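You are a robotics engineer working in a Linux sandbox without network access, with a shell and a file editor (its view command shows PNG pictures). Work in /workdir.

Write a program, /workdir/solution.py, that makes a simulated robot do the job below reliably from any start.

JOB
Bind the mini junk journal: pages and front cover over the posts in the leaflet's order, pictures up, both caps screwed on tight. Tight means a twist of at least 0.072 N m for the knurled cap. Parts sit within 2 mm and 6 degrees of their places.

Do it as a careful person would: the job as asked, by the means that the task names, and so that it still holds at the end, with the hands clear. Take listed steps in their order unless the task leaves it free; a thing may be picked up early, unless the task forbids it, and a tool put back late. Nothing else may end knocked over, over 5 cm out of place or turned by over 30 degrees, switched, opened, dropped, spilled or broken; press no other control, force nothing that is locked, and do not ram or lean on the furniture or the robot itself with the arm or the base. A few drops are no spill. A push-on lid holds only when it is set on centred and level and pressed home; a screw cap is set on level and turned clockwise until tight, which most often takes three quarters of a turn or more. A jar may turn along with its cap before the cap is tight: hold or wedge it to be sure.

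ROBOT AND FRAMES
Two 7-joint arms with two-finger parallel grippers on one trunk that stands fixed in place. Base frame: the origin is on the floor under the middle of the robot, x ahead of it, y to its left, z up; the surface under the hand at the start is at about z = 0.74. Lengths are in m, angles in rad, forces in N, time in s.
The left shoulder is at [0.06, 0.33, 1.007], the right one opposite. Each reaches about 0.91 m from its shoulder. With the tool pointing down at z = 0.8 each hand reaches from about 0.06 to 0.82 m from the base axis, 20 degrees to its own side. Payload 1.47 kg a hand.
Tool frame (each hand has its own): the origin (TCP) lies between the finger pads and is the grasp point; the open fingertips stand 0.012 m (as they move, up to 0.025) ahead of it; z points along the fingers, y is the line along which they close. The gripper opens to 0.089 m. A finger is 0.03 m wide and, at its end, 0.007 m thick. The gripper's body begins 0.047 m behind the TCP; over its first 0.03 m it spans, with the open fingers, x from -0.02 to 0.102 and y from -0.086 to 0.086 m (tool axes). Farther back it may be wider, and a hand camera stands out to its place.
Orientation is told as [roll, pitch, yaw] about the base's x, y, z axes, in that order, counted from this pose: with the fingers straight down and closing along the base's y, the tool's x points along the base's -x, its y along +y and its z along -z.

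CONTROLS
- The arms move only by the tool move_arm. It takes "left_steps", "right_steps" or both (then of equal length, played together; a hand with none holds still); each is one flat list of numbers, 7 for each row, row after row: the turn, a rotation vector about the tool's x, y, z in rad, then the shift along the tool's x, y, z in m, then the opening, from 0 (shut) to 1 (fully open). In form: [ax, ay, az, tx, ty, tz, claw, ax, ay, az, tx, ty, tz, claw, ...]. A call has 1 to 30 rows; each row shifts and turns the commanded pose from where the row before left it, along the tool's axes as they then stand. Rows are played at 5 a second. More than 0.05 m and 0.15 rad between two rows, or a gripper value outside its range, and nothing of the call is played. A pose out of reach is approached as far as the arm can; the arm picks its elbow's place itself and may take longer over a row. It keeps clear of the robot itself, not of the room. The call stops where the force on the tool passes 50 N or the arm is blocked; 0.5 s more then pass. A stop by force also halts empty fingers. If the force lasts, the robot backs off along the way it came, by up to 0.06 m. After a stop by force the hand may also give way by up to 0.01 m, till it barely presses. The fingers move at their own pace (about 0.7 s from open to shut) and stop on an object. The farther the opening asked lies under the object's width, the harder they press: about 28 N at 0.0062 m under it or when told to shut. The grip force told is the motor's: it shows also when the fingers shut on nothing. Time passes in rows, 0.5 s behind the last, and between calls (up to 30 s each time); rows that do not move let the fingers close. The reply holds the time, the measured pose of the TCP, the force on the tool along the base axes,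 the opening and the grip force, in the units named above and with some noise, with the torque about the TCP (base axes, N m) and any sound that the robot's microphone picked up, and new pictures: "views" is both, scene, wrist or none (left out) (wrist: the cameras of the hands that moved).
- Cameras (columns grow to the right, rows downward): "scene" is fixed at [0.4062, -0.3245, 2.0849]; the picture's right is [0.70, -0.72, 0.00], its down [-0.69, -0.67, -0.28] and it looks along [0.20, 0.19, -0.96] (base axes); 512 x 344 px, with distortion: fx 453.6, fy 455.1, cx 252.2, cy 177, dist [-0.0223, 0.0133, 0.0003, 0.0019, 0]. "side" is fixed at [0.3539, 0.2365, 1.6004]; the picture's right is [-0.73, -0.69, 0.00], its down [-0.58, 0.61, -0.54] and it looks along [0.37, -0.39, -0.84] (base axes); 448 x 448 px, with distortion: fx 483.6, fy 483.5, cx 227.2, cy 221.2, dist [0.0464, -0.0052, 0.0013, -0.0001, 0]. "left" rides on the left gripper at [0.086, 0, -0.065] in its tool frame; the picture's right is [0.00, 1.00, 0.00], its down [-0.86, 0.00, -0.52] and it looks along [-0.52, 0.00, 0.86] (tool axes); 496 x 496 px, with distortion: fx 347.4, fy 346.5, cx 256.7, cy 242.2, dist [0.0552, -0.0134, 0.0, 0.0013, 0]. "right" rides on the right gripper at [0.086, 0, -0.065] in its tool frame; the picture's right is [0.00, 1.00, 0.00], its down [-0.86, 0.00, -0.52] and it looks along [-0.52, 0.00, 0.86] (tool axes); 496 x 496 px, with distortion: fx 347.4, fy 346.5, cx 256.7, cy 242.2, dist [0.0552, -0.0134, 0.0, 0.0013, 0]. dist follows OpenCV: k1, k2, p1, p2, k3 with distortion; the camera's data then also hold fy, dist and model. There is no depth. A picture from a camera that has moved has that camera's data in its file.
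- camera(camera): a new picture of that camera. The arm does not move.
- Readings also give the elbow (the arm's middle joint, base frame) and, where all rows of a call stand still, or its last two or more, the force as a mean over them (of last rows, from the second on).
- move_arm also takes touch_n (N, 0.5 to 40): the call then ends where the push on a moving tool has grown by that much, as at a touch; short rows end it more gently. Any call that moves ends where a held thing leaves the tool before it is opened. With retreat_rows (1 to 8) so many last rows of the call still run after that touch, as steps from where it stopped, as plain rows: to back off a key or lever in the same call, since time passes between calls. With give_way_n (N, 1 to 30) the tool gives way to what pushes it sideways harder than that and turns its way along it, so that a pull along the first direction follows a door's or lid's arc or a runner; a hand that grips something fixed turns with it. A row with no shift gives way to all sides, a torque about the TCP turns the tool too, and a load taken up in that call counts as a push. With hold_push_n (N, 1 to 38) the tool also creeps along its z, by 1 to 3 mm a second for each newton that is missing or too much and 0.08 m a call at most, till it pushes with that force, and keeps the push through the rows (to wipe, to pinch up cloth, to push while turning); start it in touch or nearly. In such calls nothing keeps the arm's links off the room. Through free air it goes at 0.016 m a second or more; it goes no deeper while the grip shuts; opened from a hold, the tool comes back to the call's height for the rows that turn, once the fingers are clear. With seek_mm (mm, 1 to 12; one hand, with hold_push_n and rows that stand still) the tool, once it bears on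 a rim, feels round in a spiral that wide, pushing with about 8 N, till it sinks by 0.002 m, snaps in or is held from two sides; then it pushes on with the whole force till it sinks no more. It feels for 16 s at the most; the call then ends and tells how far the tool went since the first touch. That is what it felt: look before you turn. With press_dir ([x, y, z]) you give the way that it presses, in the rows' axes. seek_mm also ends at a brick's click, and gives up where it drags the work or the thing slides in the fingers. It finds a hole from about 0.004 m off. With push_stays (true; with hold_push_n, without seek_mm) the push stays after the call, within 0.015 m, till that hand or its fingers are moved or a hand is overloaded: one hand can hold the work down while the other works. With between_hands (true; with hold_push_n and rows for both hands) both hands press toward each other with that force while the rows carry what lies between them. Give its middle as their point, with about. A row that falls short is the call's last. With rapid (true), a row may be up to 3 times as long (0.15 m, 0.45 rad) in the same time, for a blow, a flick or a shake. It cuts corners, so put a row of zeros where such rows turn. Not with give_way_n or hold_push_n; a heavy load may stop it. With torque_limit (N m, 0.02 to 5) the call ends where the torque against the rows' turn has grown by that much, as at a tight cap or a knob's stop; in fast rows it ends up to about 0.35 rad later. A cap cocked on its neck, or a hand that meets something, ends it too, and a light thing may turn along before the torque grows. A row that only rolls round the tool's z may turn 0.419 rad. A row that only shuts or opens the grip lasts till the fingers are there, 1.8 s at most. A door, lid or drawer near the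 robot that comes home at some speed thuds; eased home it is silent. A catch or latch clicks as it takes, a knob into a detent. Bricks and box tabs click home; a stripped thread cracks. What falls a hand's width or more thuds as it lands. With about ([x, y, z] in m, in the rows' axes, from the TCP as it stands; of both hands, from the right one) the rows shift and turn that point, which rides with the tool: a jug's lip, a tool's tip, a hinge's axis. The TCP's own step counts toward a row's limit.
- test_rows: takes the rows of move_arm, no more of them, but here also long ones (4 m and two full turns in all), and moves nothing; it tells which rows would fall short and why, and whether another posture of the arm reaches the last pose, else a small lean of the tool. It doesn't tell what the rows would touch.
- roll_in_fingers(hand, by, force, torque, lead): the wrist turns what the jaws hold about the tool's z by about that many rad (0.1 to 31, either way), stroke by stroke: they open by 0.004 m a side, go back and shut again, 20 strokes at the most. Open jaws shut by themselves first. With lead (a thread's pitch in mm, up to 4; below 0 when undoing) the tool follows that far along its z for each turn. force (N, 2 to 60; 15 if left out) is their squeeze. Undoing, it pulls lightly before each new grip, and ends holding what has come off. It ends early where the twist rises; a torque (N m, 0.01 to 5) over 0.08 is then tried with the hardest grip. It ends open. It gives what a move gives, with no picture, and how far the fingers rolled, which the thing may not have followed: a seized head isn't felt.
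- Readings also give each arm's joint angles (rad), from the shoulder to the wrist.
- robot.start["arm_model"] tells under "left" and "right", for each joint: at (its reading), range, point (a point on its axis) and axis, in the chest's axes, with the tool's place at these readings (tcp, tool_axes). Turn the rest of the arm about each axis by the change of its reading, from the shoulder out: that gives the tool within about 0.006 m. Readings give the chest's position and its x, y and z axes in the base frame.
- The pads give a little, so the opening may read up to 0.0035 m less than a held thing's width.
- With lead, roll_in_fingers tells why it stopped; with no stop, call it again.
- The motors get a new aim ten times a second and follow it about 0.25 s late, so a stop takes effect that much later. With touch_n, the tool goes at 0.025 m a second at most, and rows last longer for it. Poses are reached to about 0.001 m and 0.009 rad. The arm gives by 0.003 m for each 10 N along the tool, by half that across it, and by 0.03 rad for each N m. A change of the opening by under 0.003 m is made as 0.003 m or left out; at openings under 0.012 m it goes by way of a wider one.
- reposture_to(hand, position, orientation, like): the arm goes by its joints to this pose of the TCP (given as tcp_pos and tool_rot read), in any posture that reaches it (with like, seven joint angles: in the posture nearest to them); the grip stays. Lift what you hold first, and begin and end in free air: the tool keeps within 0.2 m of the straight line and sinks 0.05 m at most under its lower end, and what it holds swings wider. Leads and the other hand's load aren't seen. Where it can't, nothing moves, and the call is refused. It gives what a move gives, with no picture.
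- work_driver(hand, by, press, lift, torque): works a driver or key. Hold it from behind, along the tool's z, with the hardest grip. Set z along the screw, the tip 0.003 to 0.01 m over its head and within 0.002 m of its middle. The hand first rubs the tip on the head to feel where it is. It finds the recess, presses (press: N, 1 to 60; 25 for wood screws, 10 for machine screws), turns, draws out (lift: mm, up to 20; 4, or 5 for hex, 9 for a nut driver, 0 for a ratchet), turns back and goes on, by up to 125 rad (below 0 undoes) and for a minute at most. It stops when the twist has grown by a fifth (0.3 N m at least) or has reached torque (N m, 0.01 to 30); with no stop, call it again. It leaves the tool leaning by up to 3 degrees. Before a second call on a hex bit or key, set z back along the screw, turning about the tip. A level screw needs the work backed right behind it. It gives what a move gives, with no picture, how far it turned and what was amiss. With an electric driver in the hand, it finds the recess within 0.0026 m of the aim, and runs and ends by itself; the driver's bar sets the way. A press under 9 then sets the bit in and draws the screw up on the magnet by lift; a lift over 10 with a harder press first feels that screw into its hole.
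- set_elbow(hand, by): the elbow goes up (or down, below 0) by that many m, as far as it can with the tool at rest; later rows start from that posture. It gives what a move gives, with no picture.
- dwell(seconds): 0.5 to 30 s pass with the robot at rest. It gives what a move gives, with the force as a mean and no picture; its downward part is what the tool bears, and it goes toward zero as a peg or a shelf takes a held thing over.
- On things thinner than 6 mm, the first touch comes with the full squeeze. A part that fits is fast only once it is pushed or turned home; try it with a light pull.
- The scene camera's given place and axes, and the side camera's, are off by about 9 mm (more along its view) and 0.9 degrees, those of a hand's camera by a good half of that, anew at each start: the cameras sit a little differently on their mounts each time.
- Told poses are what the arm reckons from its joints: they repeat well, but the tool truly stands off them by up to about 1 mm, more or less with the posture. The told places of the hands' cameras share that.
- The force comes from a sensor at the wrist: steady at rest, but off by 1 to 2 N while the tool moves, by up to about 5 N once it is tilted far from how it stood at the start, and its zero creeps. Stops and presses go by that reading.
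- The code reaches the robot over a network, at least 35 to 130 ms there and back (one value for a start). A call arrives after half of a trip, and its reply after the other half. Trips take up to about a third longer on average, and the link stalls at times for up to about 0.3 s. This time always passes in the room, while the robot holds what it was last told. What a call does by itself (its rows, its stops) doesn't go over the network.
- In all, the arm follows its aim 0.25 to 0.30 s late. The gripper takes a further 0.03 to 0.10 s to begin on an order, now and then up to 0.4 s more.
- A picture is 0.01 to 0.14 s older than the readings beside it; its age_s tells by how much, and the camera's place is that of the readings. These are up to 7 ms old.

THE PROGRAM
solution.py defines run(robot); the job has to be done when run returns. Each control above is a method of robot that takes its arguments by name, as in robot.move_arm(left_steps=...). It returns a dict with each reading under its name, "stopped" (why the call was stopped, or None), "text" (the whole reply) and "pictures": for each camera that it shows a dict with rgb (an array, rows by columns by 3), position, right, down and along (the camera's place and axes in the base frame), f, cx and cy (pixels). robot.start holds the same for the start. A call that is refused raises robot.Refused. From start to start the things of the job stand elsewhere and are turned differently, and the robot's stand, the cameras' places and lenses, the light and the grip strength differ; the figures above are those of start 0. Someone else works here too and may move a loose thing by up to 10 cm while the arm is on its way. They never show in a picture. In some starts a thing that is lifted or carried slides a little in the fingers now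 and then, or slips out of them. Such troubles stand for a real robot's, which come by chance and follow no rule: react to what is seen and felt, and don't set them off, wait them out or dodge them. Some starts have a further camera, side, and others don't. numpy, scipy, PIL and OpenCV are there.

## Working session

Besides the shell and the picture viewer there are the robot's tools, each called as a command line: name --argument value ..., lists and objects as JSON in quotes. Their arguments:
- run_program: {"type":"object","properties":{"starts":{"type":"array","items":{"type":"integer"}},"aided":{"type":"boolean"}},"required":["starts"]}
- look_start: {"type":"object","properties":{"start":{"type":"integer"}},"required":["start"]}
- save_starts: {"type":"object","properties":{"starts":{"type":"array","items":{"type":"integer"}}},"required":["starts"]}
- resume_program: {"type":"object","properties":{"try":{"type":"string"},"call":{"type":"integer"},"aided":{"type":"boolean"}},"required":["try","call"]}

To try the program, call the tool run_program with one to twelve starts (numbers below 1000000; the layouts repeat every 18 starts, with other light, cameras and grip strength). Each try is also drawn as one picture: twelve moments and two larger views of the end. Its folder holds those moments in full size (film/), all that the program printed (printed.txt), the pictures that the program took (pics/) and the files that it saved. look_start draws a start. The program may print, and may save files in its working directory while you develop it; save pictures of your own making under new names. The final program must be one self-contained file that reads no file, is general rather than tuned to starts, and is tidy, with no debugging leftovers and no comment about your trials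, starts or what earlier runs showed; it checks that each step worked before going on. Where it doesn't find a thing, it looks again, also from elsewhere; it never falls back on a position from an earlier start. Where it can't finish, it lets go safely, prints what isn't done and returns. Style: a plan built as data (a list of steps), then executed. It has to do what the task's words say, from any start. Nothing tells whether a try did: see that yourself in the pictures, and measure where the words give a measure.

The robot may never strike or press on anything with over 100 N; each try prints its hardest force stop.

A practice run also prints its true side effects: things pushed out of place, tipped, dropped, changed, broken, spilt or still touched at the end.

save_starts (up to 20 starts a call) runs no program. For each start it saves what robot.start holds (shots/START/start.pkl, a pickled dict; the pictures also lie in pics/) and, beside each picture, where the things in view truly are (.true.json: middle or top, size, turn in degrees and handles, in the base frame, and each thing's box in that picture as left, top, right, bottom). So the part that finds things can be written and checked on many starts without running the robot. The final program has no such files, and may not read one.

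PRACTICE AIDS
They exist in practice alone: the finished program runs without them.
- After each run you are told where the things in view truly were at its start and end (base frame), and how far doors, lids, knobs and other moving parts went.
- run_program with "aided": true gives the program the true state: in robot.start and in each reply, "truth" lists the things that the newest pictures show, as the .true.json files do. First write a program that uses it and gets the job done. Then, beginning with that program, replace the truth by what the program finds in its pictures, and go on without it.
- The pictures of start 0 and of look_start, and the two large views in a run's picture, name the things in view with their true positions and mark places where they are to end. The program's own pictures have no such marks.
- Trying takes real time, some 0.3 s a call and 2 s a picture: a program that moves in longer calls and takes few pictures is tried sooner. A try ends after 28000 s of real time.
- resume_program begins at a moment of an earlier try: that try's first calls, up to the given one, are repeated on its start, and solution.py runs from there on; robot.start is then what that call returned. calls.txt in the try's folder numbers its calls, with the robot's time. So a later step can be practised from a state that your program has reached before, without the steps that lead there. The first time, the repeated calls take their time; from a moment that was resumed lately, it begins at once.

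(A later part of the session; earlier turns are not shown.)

View /workdir/v/scene0.png

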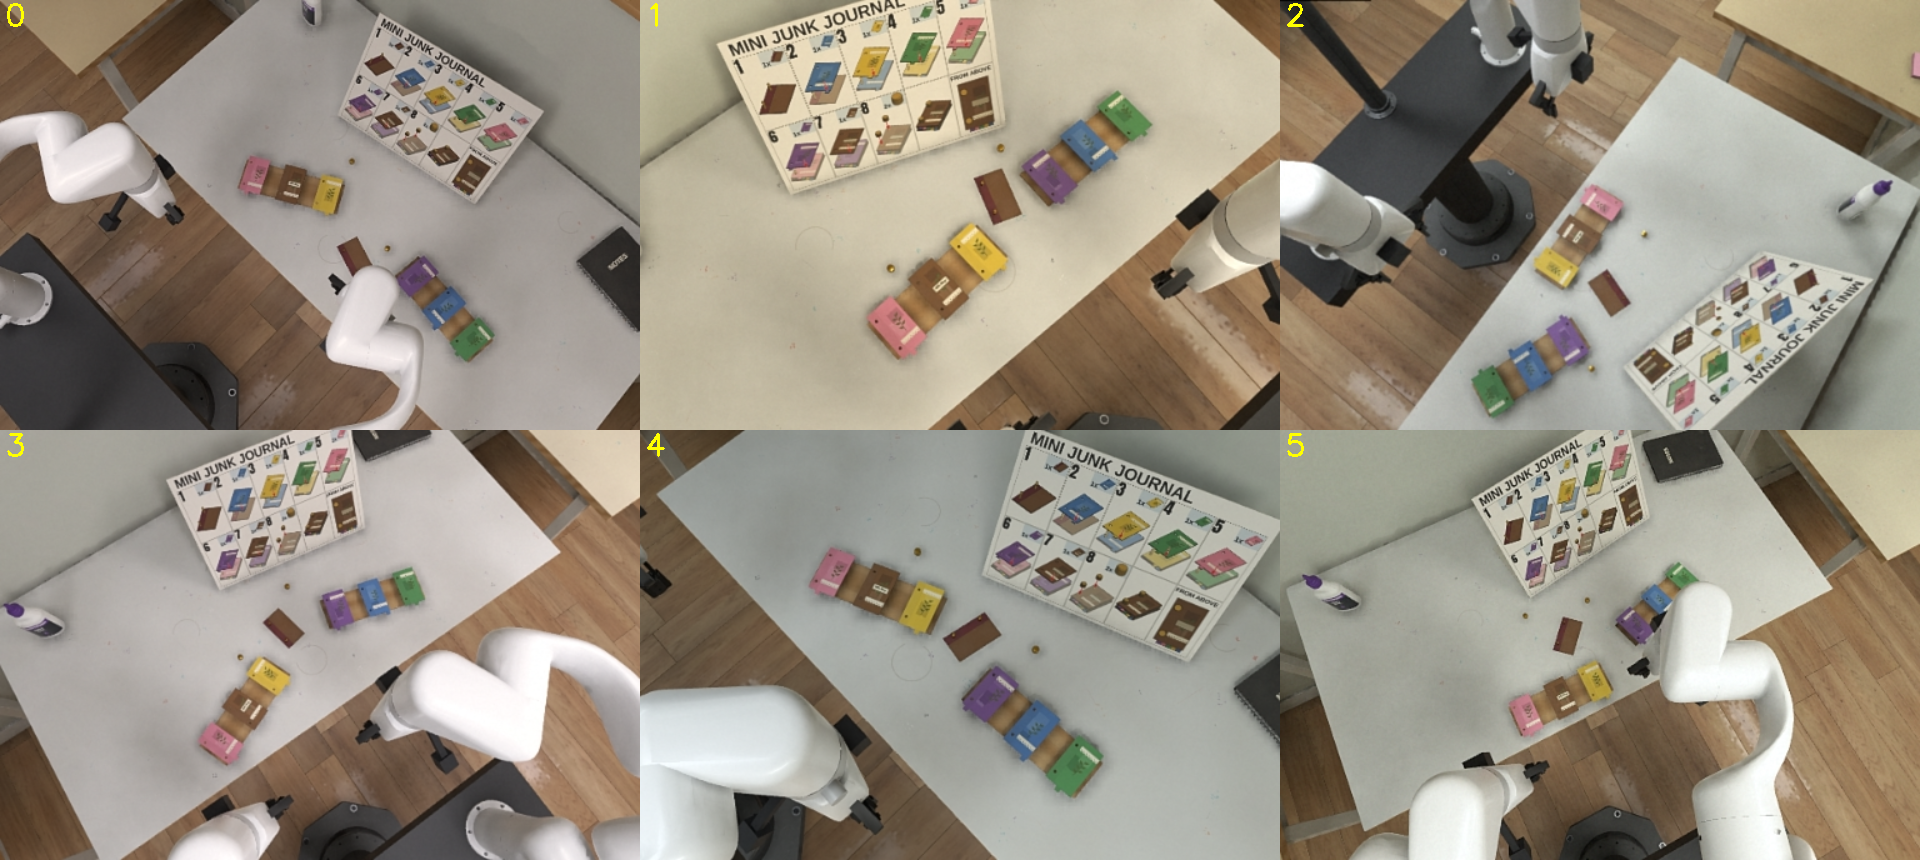

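View /workdir/v/scene1.png

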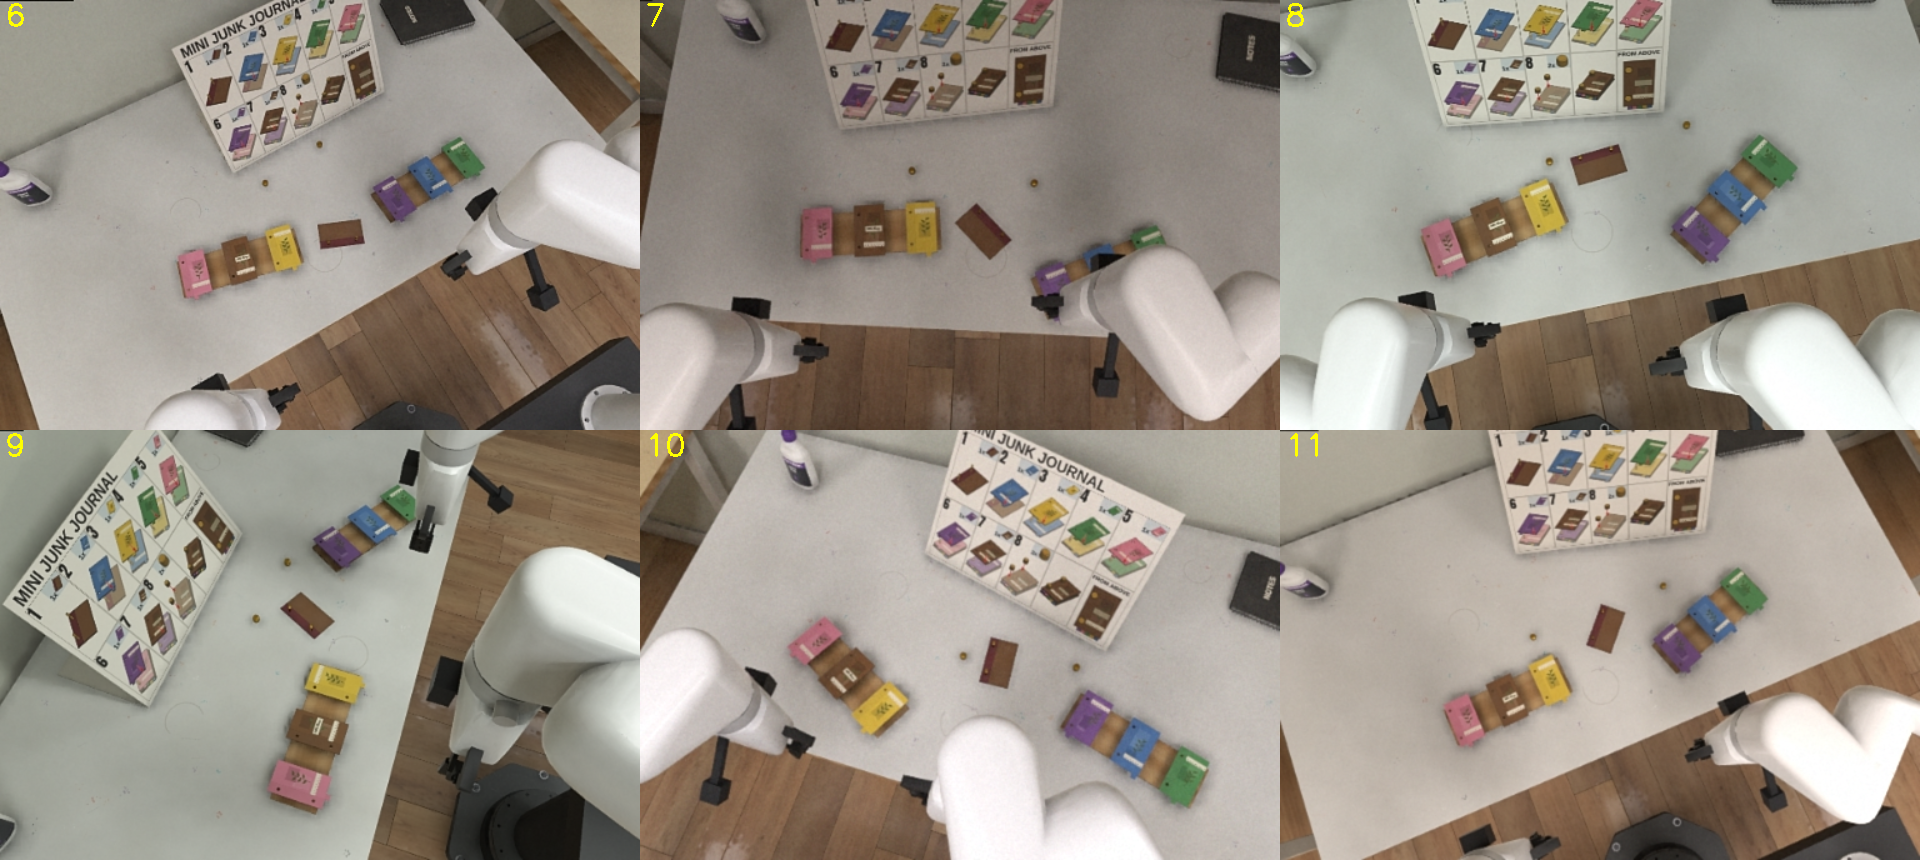

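View /workdir/v/scene2.png

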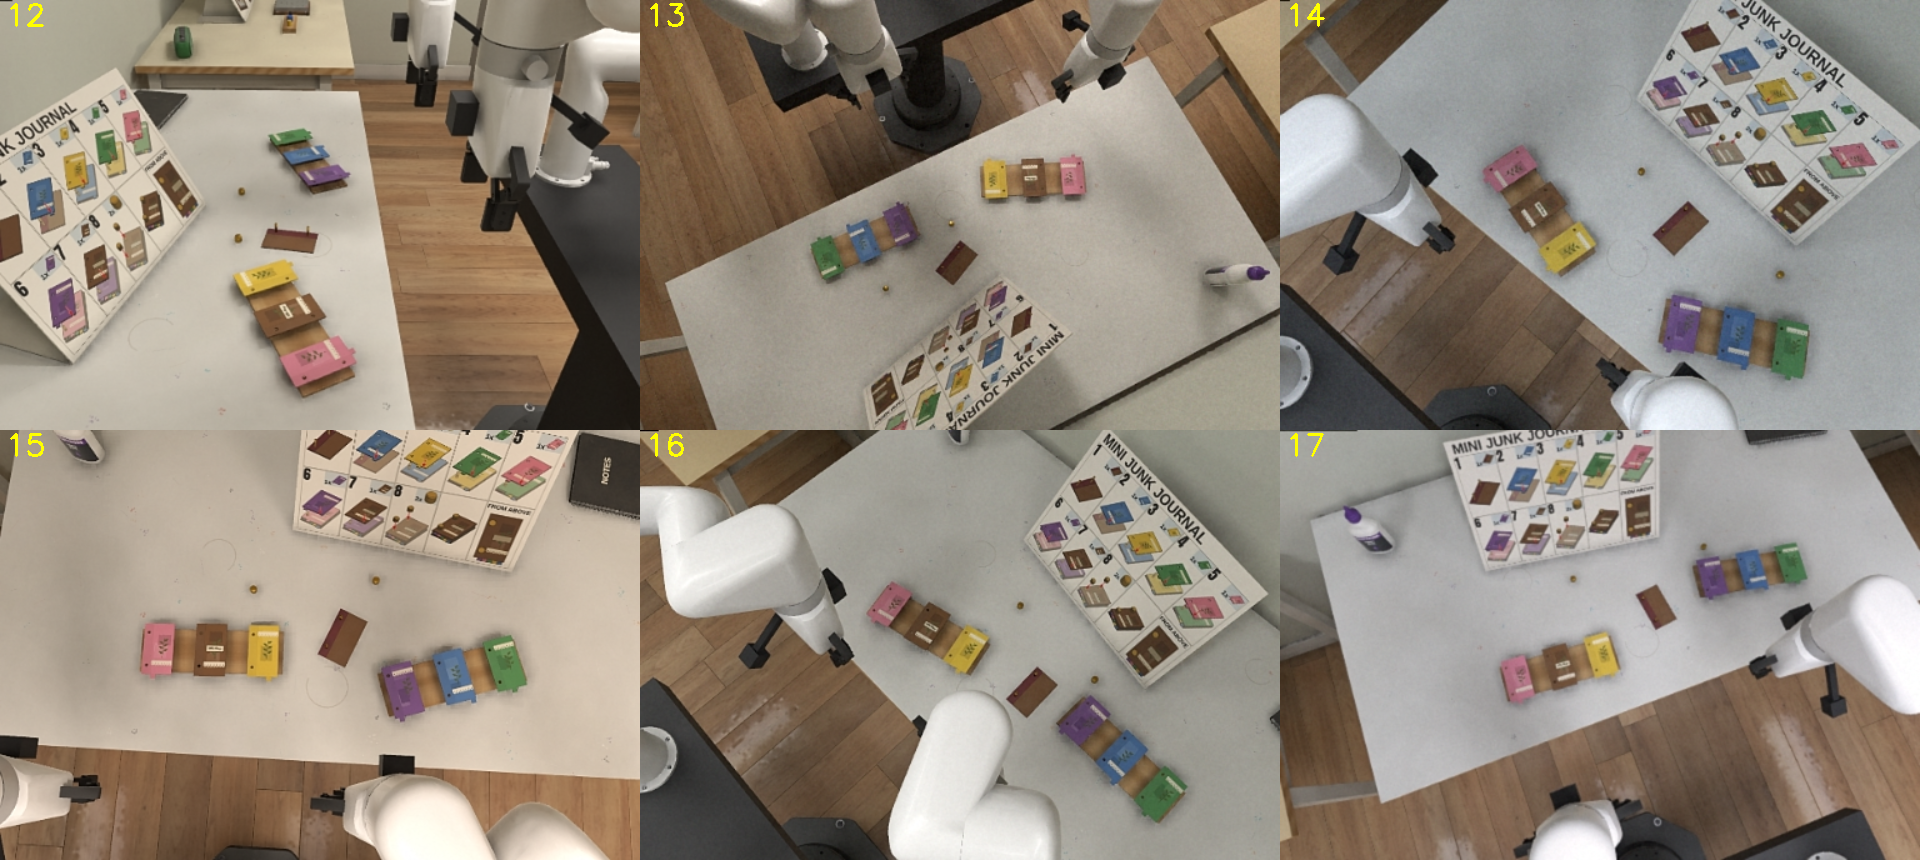

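```bash
cd /workdir; cat > lib0.py <<'E'
import numpy as np, cv2, pickle, time
from scipy.spatial.transform import Rotation as Rot
R0=np.diag([-1.,1.,-1.])
def rpy2R(rpy): return Rot.from_euler('xyz',rpy).as_matrix()@R0
def R2rpy(R): return Rot.from_matrix(R@R0).as_euler('xyz')
def down(yaw,pitch=0.): return Rot.from_euler('z',yaw).as_matrix()@Rot.from_euler('y',pitch).as_matrix()@R0
class Arm:
    def __init__(s,robot,side,st):
        s.r=robot; s.side=side; s.st=st; s.claw=1.0; s.sync()
    def sync(s):
        s.p=np.array(s.st[s.side+'_tcp_pos']); s.R=rpy2R(s.st[s.side+'_tool_rot'])
    def mp(s): return np.array(s.st[s.side+'_tcp_pos'])
    def mR(s): return rpy2R(s.st[s.side+'_tool_rot'])
    def rows(s,p,R,claw,step=0.04,ang=0.14,p0=None,Rs=None):
        p0=s.p if p0 is None else p0; Rs=s.R if Rs is None else Rs
        rv=Rot.from_matrix(Rs.T@R).as_rotvec()
        n=max(1,int(np.ceil(max(np.linalg.norm(p-p0)/step,np.linalg.norm(rv)/ang))))
        out=[]; Rc=Rs
        for i in range(n):
            d=Rc.T@((p-p0)/n)
            out.append(list(rv/n)+list(d)+[claw])
            Rc=Rc@Rot.from_rotvec(rv/n).as_matrix()
        return out
    def go(s,p=None,R=None,claw=None,step=0.04,ang=0.14,still=0,**kw):
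        p=s.p if p is None else np.array(p,float); R=s.R if R is None else R
        claw=s.claw if claw is None else claw
        rows=s.rows(p,R,claw,step,ang)+[[0]*6+[claw]]*still
        while rows:
            ch,rows=rows[:30],rows[30:]
            k=dict(kw)
            if rows: k.pop('views',None)
            s.st=s.r.move_arm(**{s.side+'_steps':[float(v) for r in ch for v in r]},**k)
            if s.st['stopped']:
                print('STOP',s.st['stopped']); s.claw=claw; s.sync(); return s.st
        s.p=p;s.R=R;s.claw=claw
        return s.st
    def rep(s,tag=''):
        st=s.st;a=s.side
        print(tag,'t',st['time'],'cmd',np.round(s.p,4),np.round(R2rpy(s.R),3),'meas',st[a+'_tcp_pos'],st[a+'_tool_rot'],'F',st[a+'_force'],'M',st[a+'_moment'],'w',st[a+'_grip_width'],st[a+'_grasp_force'],'q',st[a+'_joint angles'])
def thing(st,name,near=None):
    c=[t for t in st['truth'] if t['name']==name]
    if near is not None: c.sort(key=lambda t:np.linalg.norm(np.array(t['centre'][:2])-near[:2]))
    return c[0]
E
cat > body.py <<'E'
def run(robot):
    st=robot.start
    print(st['truth'])
    T=st
    A=Arm(robot,'right',st); B=Arm(robot,'left',st)
    def look(arm,c,yaw,d,pitch=-0.545,tag=''):
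        R=down(yaw,pitch)
        cam=np.array(c)-R@np.array([-0.52,0,0.854])*d
        p=cam-R@np.array([0.086,0,-0.065])
        r=arm.go(p,R,views='wrist',still=2); arm.rep(tag)
        return r
    bc=thing(T,'back cover')['centre']
    r=look(A,bc,0,0.16,0.545,'back'); print(r['text'])
    look(A,bc,0,0.15,0.0,'back')
    for n in ['purple','blue','green']:
        t=thing(T,n+' journal page')
        look(A,t['centre'],np.radians(t['yaw']+90),0.17,0.545,n)
    t=thing(T,'blue journal page')
    look(A,t['centre'],np.radians(t['yaw']+90),0.15,0.,n)
    c=thing(T,'knurled cap',np.array([0.7,-0.3]))['centre']
    look(A,c,0,0.15,0.,'cap')
    A.go([0.55,-0.2,1.0],down(0,-0.5),views='wrist',still=2);A.rep('leaflet')
    A.go([0.45,-0.3,1.0],down(0))
    for n in ['yellow journal page','front cover','pink journal page']:
        t=thing(T,n)
        look(B,t['centre'],np.radians(t['yaw']+90),0.17,0.545,n)
    print(robot.test_rows(left_steps=[0,0,0,-0.3,0,0,1]))
E
cat lib0.py body.py > solution.py
```

```text
(no output)
```

run_program --starts '[0]' --aided true

```text
start 0: the program ran to its end; ended at 22 s after 13 calls; force stops 0; side effects: none; picture: runs/002_start0/film.png
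truly, at the start (base frame, m): back cover middle [0.683, -0.174, 0.752], turned -20.0 degrees; blue journal page middle [0.733, -0.403, 0.759], turned -97.0 degrees; yellow journal page middle [0.747, -0.015, 0.759], turned -62.0 degrees; green journal page middle [0.722, -0.498, 0.759], turned -97.0 degrees; pink journal page middle [0.658, 0.152, 0.759], turned -62.0 degrees; purple journal page middle [0.745, -0.309, 0.759], turned -97.0 degrees; front cover middle [0.706, 0.07, 0.759], turned -62.0 degrees; knurled cap middle [0.861, 0.005, 0.747], turned -170.0 degrees; knurled cap middle [0.754, -0.213, 0.747], turned -10.0 degrees; drying board middle [0.737, -0.404, 0.749], turned -97.0 degrees; drying board middle [0.706, 0.07, 0.749], turned -62.0 degrees
truly, at the end (base frame, m): back cover middle [0.683, -0.174, 0.752], turned -20.0 degrees; blue journal page middle [0.733, -0.403, 0.759], turned -97.0 degrees; yellow journal page middle [0.747, -0.015, 0.759], turned -62.0 degrees; green journal page middle [0.722, -0.498, 0.759], turned -97.0 degrees; pink journal page middle [0.658, 0.152, 0.759], turned -62.0 degrees; purple journal page middle [0.745, -0.309, 0.759], turned -97.0 degrees; front cover middle [0.706, 0.07, 0.759], turned -62.0 degrees; knurled cap middle [0.861, 0.005, 0.747], turned -170.0 degrees; knurled cap middle [0.754, -0.213, 0.747], turned -10.0 degrees; drying board middle [0.706, 0.07, 0.749], turned -62.0 degrees
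journal page t 18.4 cmd [0.7819 0.0036 0.8288] [0.    0.545 0.489] meas [0.6473, 0.061, 0.9126] [-0.033, 0.33, 0.288] F [-0.1, 0.3, 0.4] M [-0.04, -0.03, 0.02] w 0.0888 0.1 q [0.374, 1.159, -0.173, 0.386, 0.379, 1.854, -2.506]
front cover t 20.1 cmd [0.7409 0.0886 0.8288] [0.    0.545 0.489] meas [0.6224, 0.1522, 0.9097] [-0.031, 0.332, 0.286] F [0.0, 0.0, 0.2] M [0.01, 0.0, 0.0] w 0.0888 0.1 q [0.347, 0.721, -0.194, 1.164, 0.304, 1.555, -2.716]
pink journal page t 21.7 cmd [0.6929 0.1706 0.8288] [0.    0.545 0.489] meas [0.5915, 0.2417, 0.906] [-0.031, 0.332, 0.286] F [0.0, 0.2, 0.3] M [-0.02, -0.01, 0.01] w 0.0888 0.1 q [0.297, 0.543, -0.264, 1.466, 0.274, 1.463, -2.875]
{'stopped': None, 'text': 'left hand would fall short: row 1 (row 1: the arm is stretched; short by 0.185 m and 0.0 rad; no clear posture reaches the last pose from here)', 'left hand would fall short': 'row 1 (row 1: the arm is stretched; short by 0.185 m and 0.0 rad; no clear posture reaches the last pose from here)', 'truth': [{'name': 'back cover', 'centre': [0.683, -0.174, 0.752], 'size': [0.056, 0.096, 0.024], 'yaw': -20.0, 'tilt': 0, 'foot_top_z': [0.74, 0.764]}, {'name': 'blue journal page', 'centre': [0.733, -0.403, 0.759], 'size': [0.054, 0.101, 0.002], 'yaw': -97.0, 'tilt': 0, 'foot_top_z': [0.758, 0.76]}, {'name': 'yellow journal page', 'centre': [0.747, -0.015, 0.759], 'size': [0.054, 0.101, 0.002], 'yaw': -62.0, 'tilt': 0, 'foot_top_z': [0.758, 0.76]}, {'name': 'green journal page', 'centre': [0.722, -0.498, 0.759], 'size': [0.054, 0.101, 0.002], 'yaw': -97.0, 'tilt': 0, 'foot_top_z': [0.758, 0.76]}, {'name': 'pink journal page', 'centre': [0.658, 0.152, 0.759], 'size': [0.054, 0.101, 0.002], 'yaw': -62.0, 'tilt': 0, 'foot_top_z': [0.758, 0.76]}, {'name': 'purple journal page', 'centre':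 [0.745, -0.309, 0.759], 'size': [0.054, 0.101, 0.002], 'yaw': -97.0, 'tilt': 0, 'foot_top_z': [0.758, 0.76]}, {'name': 'front cover', 'centre': [0.706, 0.07, 0.759], 'size': [0.056, 0.096, 0.003], 'yaw': -62.0, 'tilt': 0, 'foot_top_z': [0.758, 0.761]}, {'name': 'knurled cap', 'centre': [0.861, 0.005, 0.747], 'size': [0.013, 0.013, 0.013], 'yaw': -170.0, 'tilt': 0, 'foot_top_z': [0.74, 0.753]}, {'name': 'knurled cap', 'centre': [0.754, -0.213, 0.747], 'size': [0.013, 0.013, 0.013], 'yaw': -10.0, 'tilt': 0, 'foot_top_z': [0.74, 0.753]}, {'name': 'drying board', 'centre': [0.706, 0.07, 0.749], 'size': [0.26, 0.08, 0.018], 'yaw': -62.0, 'tilt': 0, 'foot_top_z': [0.74, 0.758]}], 'pictures': {}}
```

```bash
cd /workdir; ls runs/002_start0 runs/002_start0/pics; cut -c1-420 runs/002_start0/printed.txt; cat runs/002_start0/calls.txt | cut -c1-200
```

```text
runs/002_start0:
calls.txt
film
film.png
pics
printed.txt
solution.py

runs/002_start0/pics:
000_left.json
000_left.png
000_right.json
000_right.png
000_scene.json
000_scene.png
000_side.json
000_side.png
001_right.json
001_right.png
002_right.json
002_right.png
003_right.json
003_right.png
005_right.json
005_right.png
006_right.json
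006_right.png
007_right.json
007_right.png
009_right.json
009_right.png
010_right.json
010_right.png
013_left.json
013_left.png
014_left.json
014_left.png
015_left.json
015_left.png
[{'name': 'back cover', 'centre': [0.683, -0.174, 0.752], 'size': [0.056, 0.096, 0.024], 'yaw': -20.0, 'tilt': 0, 'foot_top_z': [0.74, 0.764]}, {'name': 'blue journal page', 'centre': [0.733, -0.403, 0.759], 'size': [0.054, 0.101, 0.002], 'yaw': -97.0, 'tilt': 0, 'foot_top_z': [0.758, 0.76]}, {'name': 'yellow journal page', 'centre': [0.747, -0.015, 0.759], 'size': [0.054, 0.101, 0.002], 'yaw': -62.0, 'tilt': 0, 'foo
back t 1.8 cmd [ 0.7225 -0.174   0.8118] [0.    0.545 0.   ] meas [0.6675, -0.2041, 0.868] [0.003, 0.367, 0.007] F [-0.3, 2.0, -0.1] M [-0.15, -0.01, 0.09] w 0.0888 0.1 q [3.084, -1.347, -1.763, 0.45, -1.148, 2.025, -2.717]
time: 1.8
left_tcp_pos: [0.4386, 0.1503, 1.0413]
left_tool_rot: [0.0, 0.0, 0.0]
left_force: [0.2, 0.7, -0.3]
left_moment: [-0.06, 0.03, 0.01]
left_grip_width: 0.0888
left_grasp_force: 0.0
left_joint angles: [0.702, -0.209, -0.232, 2.044, -0.051, 1.302, -2.653]
left_elbow: [0.0591, 0.346, 1.3041]
right_tcp_pos: [0.6675, -0.2041, 0.868]
right_tool_rot: [0.003, 0.367, 0.007]
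right_force: [-0.3, 2.0, -0.1]
right_moment: [-0.15, -0.01, 0.09]
right_grip_width: 0.0888
right_grasp_force: 0.1
right_joint angles: [3.084, -1.347, -1.763, 0.45, -1.148, 2.025, -2.717]
right_elbow: [0.35, -0.295, 1.0619]
right hand out of reach, approached as far as the arm can: row 5 (row 5: joint 1 at its end (1 is at the shoulder); short by 0.012 m and 0.035 rad)
right joints allow a turn about the tool's z of: [5.76, -0.349]
chest position: [0.0002, 0.0007, 1.007]
chest axes: [[1.0, -0.0001, -0.0001], [0.0001, 1.0, -0.0007], [0.0001, 0.0007, 1.0]]
back t 3.7 cmd [ 0.691  -0.174   0.8151] [0. 0. 0.] meas [0.6366, -0.2089, 0.8663] [0.003, -0.187, -0.002] F [-0.2, 0.5, 0.2] M [-0.06, -0.02, -0.02] w 0.0888 0.1 q [2.297, -1.241, -1.576, 1.789, -1.4, 1.384, -2.19]
purple t 5.1 cmd [ 0.7842 -0.3138  0.8288] [ 0.     0.545 -0.122] meas [0.7053, -0.3196, 0.889] [0.031, 0.244, -0.085] F [0.2, -0.7, 0.2] M [0.06, 0.01, -0.01] w 0.0888 0.0 q [2.871, -1.306, -1.759, 0.504, -1.166, 1.934, -2.794]
blue t 6.7 cmd [ 0.7722 -0.4078  0.8288] [ 0.     0.545 -0.122] meas [0.6963, -0.4117, 0.8873] [0.024, 0.242, -0.082] F [-0.1, -0.3, 0.0] M [0.04, -0.02, 0.01] w 0.0888 0.0 q [2.681, -1.293, -1.752, 0.611, -1.182, 1.925, -2.892]
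green t 8.2 cmd [ 0.7612 -0.5028  0.8288] [ 0.     0.545 -0.122] meas [0.6866, -0.4957, 0.8844] [0.023, 0.235, -0.089] F [0.3, 0.2, 0.1] M [-0.01, 0.03, 0.02] w 0.0888 0.0 q [2.641, -1.33, -1.686, 0.471, -1.318, 1.965, -3.065]
green t 10.2 cmd [ 0.7409 -0.404   0.8221] [ 0.     0.    -0.122] meas [0.6677, -0.3977, 0.8708] [0.026, -0.312, -0.103] F [-0.2, 0.5, 0.4] M [-0.07, -0.01, -0.04] w 0.0888 0.0 q [1.937, -1.398, -1.491, 1.819, -1.574, 1.356, -2.4]
cap t 12.3 cmd [ 0.762  -0.213   0.8101] [0. 0. 0.] meas [0.6872, -0.2059, 0.8629] [-0.016, -0.311, 0.026] F [-0.3, 0.5, 0.2] M [-0.06, -0.03, -0.04] w 0.0888 0.1 q [2.368, -1.36, -1.548, 1.693, -1.614, 1.386, -2.22]
leaflet t 14.8 cmd [ 0.55 -0.2   1.  ] [ 0.  -0.5  0. ] meas [0.4266, -0.1973, 0.978] [-0.023, -0.808, 0.042] F [-0.2, 2.0, 0.4] M [-0.16, 0.03, -0.26] w 0.0888 0.1 q [1.667, -1.354, -0.929, 2.819, -1.702, 1.435, -1.696]
yellow journal page t 18.4 cmd [0.7819 0.0036 0.8288] [0.    0.545 0.489] meas [0.6473, 0.061, 0.9126] [-0.033, 0.33, 0.288] F [-0.1, 0.3, 0.4] M [-0.04, -0.03, 0.02] w 0.0888 0.1 q [0.374, 1.159, -0.173, 0.386, 0.379, 1.854, -2.506]
front cover t 20.1 cmd [0.7409 0.0886 0.8288] [0.    0.545 0.489] meas [0.6224, 0.1522, 0.9097] [-0.031, 0.332, 0.286] F [0.0, 0.0, 0.2] M [0.01, 0.0, 0.0] w 0.0888 0.1 q [0.347, 0.721, -0.194, 1.164, 0.304, 1.555, -2.716]
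pink journal page t 21.7 cmd [0.6929 0.1706 0.8288] [0.    0.545 0.489] meas [0.5915, 0.2417, 0.906] [-0.031, 0.332, 0.286] F [0.0, 0.2, 0.3] M [-0.02, -0.01, 0.01] w 0.0888 0.1 q [0.297, 0.543, -0.264, 1.466, 0.274, 1.463, -2.875]
{'stopped': None, 'text': 'left hand would fall short: row 1 (row 1: the arm is stretched; short by 0.185 m and 0.0 rad; no clear posture reaches the last pose from here)', 'left hand would fall short': 'row 1 (row 1: the arm is stretched; short by 0.185 m and 0.0 rad; no clear posture reaches the last pose from here)', 'truth': [{'name': 'back cover', 'centre': [0.683, -0.174, 0.752], 'size': [0.056, 0.096, 0.024], 
1 1.8 s move_arm
2 3.7 s move_arm
3 5.1 s move_arm
4 6.7 s move_arm
5 8.2 s move_arm
6 10.2 s move_arm
7 12.3 s move_arm
8 14.8 s move_arm
9 16.2 s move_arm
10 18.4 s move_arm
11 20.1 s move_arm
12 21.7 s move_arm
13 21.7 s test_rows
```

View /workdir/runs/002_start0/film.png

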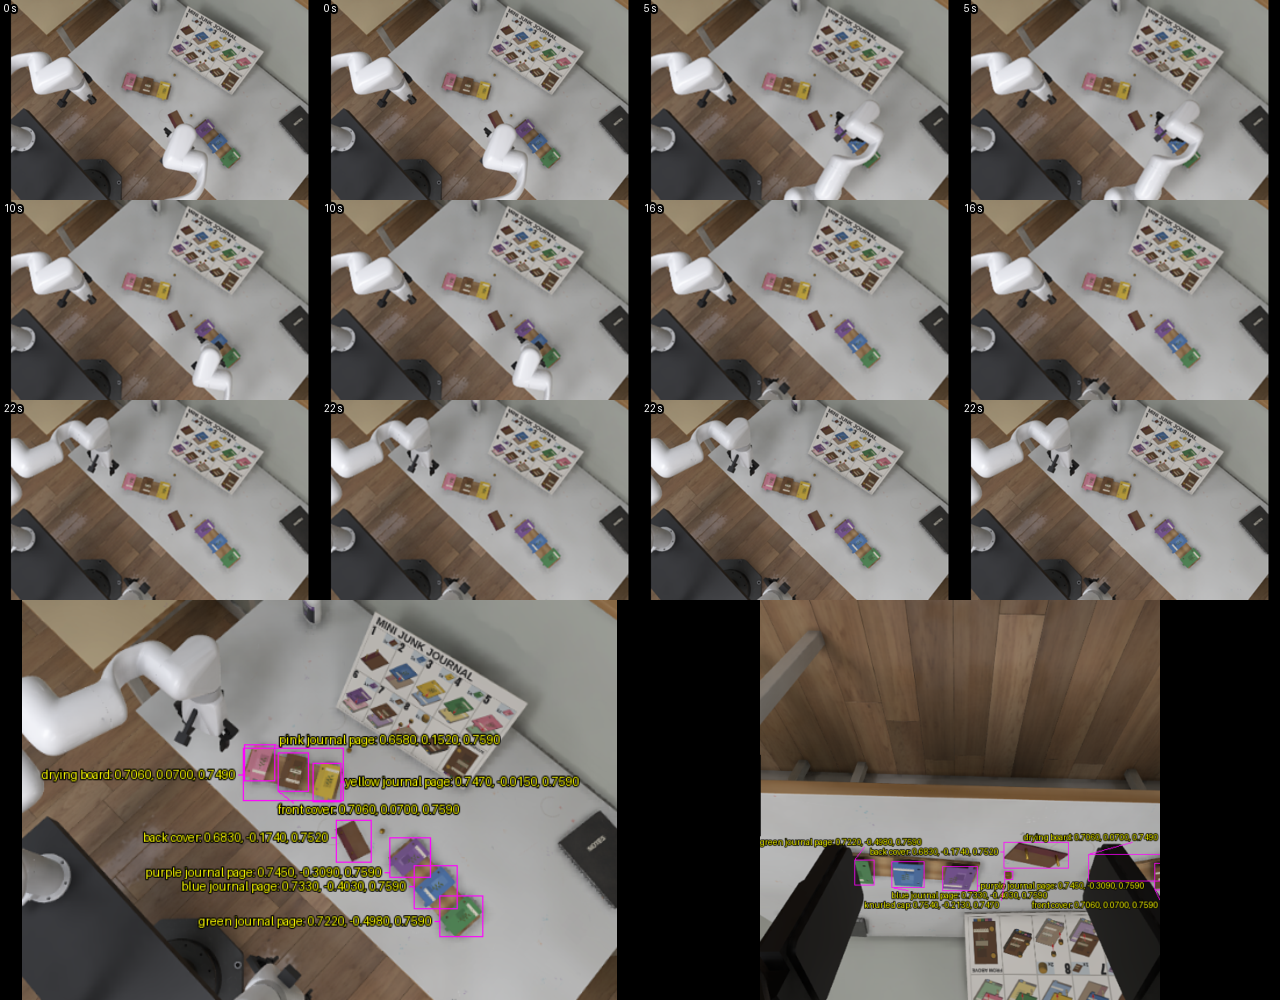

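```bash
cd /workdir; cat > m.py <<'E'
import sys,cv2,numpy as np
out=sys.argv[1]; cols=int(sys.argv[2]); sc=float(sys.argv[3]); fs=sys.argv[4:]
ims=[]
for f in fs:
    im=cv2.imread(f); im=cv2.resize(im,None,fx=sc,fy=sc,interpolation=cv2.INTER_CUBIC if sc>1 else cv2.INTER_AREA)
    cv2.putText(im,f.split('/')[-1][:-4],(3,14),0,0.5,(0,255,255),1); ims.append(im)
h=max(i.shape[0] for i in ims); w=max(i.shape[1] for i in ims)
ims=[cv2.copyMakeBorder(i,0,h-i.shape[0],0,w-i.shape[1],0) for i in ims]
while len(ims)%cols: ims.append(np.zeros_like(ims[0]))
cv2.imwrite(out,np.vstack([np.hstack(ims[i:i+cols]) for i in range(0,len(ims),cols)]))
E
P=runs/002_start0/pics; python3 m.py v/a.png 3 1.3 $P/001_right.png $P/002_right.png $P/005_right.png $P/007_right.png $P/010_right.png $P/014_left.png
```

```text
(no output)
```

View /workdir/v/a.png

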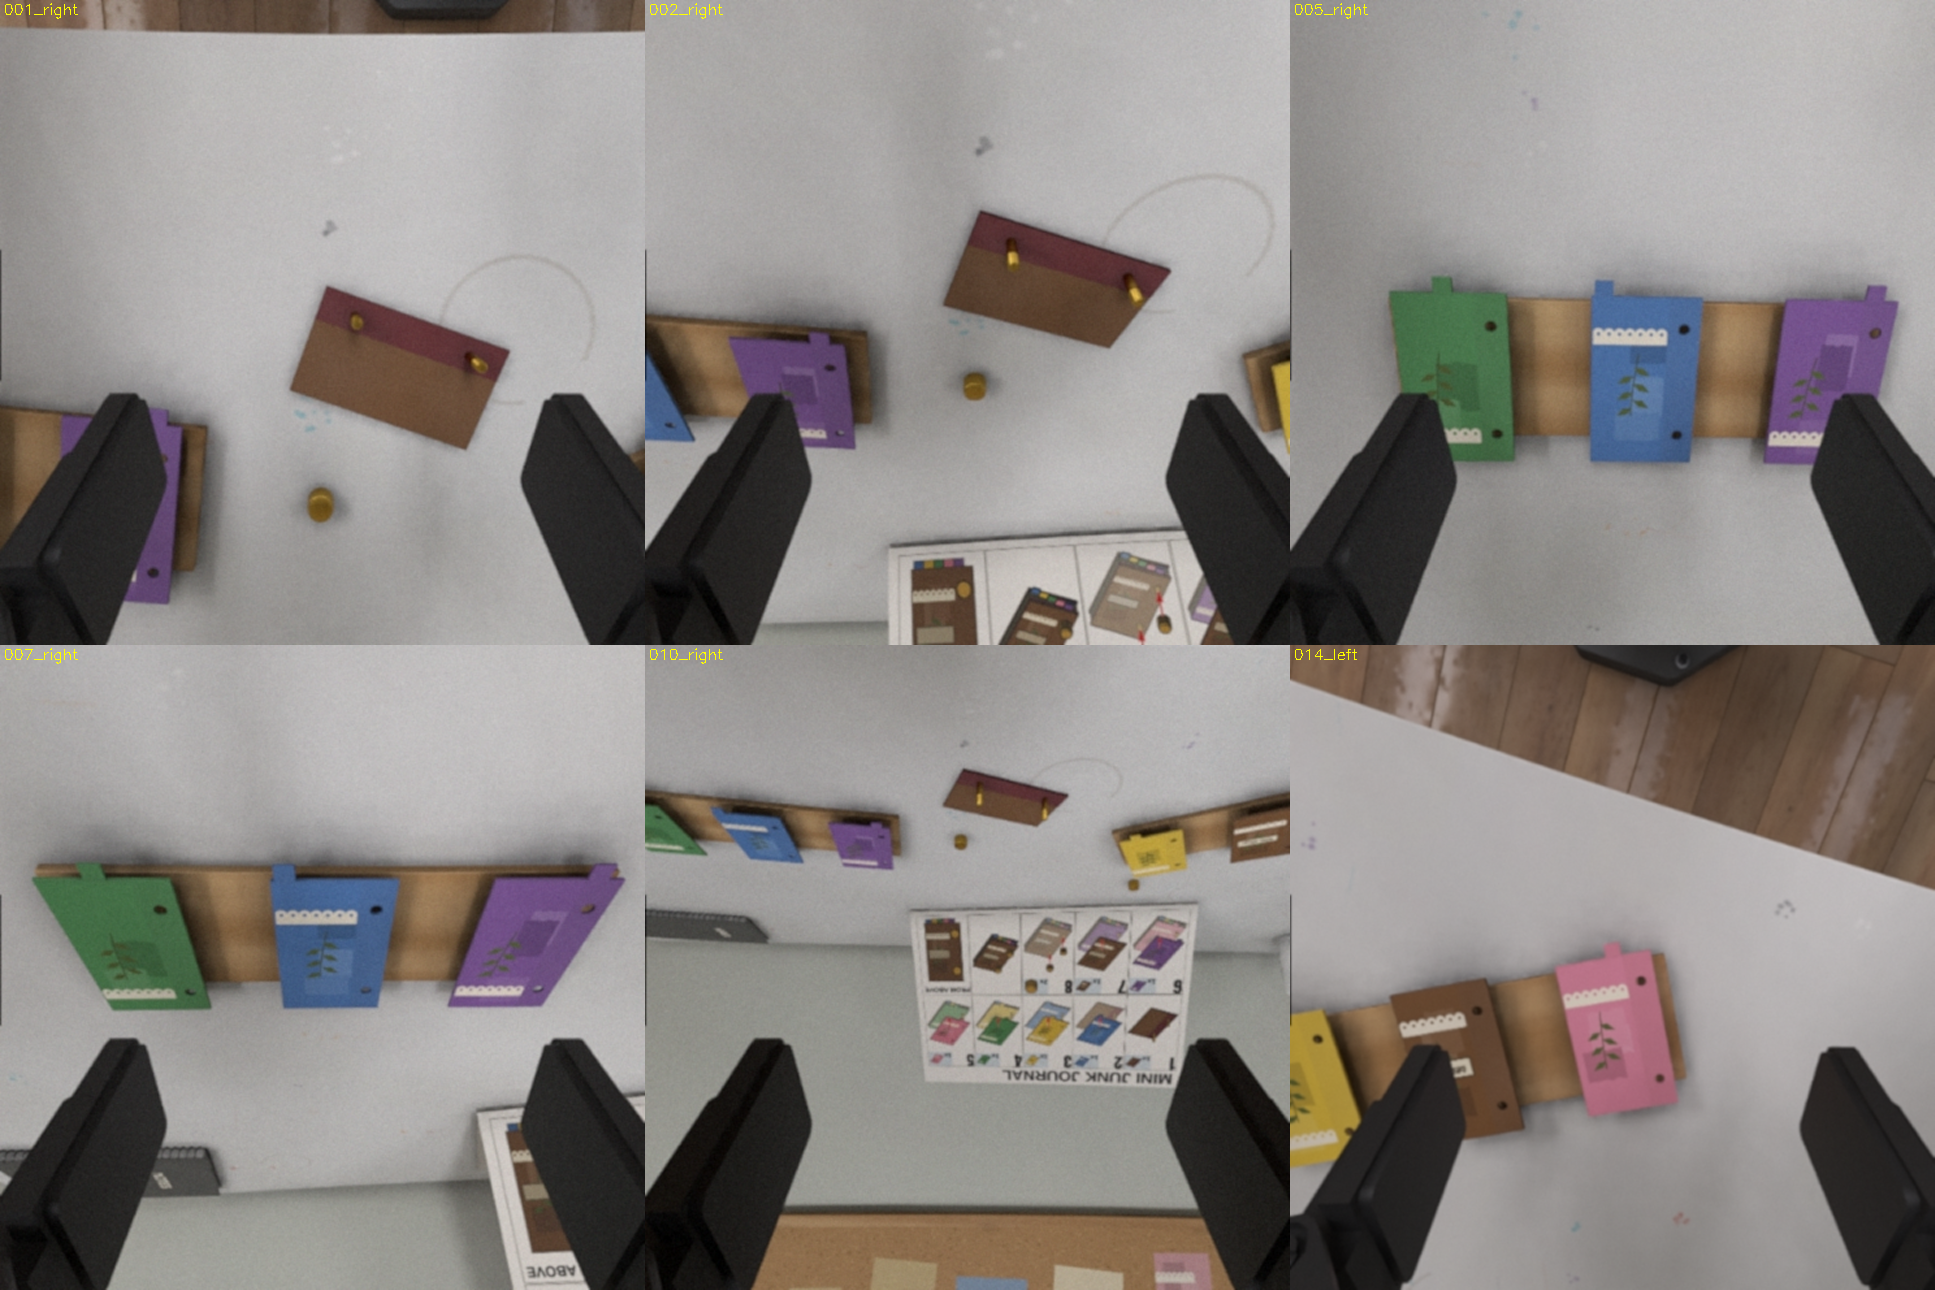

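save_starts --starts '[18,19,20,21,22,23,24,25,26,27,28,29,30,31,32,33,34,35,36,54]'

```text
shots/18: start.pkl, pics/000_scene.true.json, pics/000_right.true.json, pics/000_left.true.json, pics/000_side.true.json
shots/19: start.pkl, pics/000_scene.true.json, pics/000_right.true.json, pics/000_left.true.json, pics/000_side.true.json
shots/20: start.pkl, pics/000_scene.true.json, pics/000_right.true.json, pics/000_left.true.json, pics/000_side.true.json
shots/21: start.pkl, pics/000_scene.true.json, pics/000_right.true.json, pics/000_left.true.json, pics/000_side.true.json
shots/22: start.pkl, pics/000_scene.true.json, pics/000_right.true.json, pics/000_left.true.json, pics/000_side.true.json
shots/23: start.pkl, pics/000_scene.true.json, pics/000_right.true.json, pics/000_left.true.json, pics/000_side.true.json
shots/24: start.pkl, pics/000_scene.true.json, pics/000_right.true.json, pics/000_left.true.json, pics/000_side.true.json
shots/25: start.pkl, pics/000_scene.true.json, pics/000_right.true.json, pics/000_left.true.json, pics/000_side.true.json
shots/26: start.pkl, pics/000_scene.true.json, pics/000_right.true.json, pics/000_left.true.json, pics/000_side.true.json
shots/27: start.pkl, pics/000_scene.true.json, pics/000_right.true.json, pics/000_left.true.json, pics/000_side.true.json
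shots/28: start.pkl, pics/000_scene.true.json, pics/000_right.true.json, pics/000_left.true.json, pics/000_side.true.json
shots/29: start.pkl, pics/000_scene.true.json, pics/000_right.true.json, pics/000_left.true.json, pics/000_side.true.json
shots/30: start.pkl, pics/000_scene.true.json, pics/000_right.true.json, pics/000_left.true.json, pics/000_side.true.json
shots/31: start.pkl, pics/000_scene.true.json, pics/000_right.true.json, pics/000_left.true.json, pics/000_side.true.json
shots/32: start.pkl, pics/000_scene.true.json, pics/000_right.true.json, pics/000_left.true.json, pics/000_side.true.json
shots/33: start.pkl, pics/000_scene.true.json, pics/000_right.true.json, pics/000_left.true.json, pics/000_side.true.json
shots/34: start.pkl, pics/000_scene.true.json, pics/000_right.true.json, pics/000_left.true.json, pics/000_side.true.json
shots/35: start.pkl, pics/000_scene.true.json, pics/000_right.true.json, pics/000_left.true.json, pics/000_side.true.json
shots/36: start.pkl, pics/000_scene.true.json, pics/000_right.true.json, pics/000_left.true.json, pics/000_side.true.json
shots/54: start.pkl, pics/000_scene.true.json, pics/000_right.true.json, pics/000_left.true.json, pics/000_side.true.json
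```

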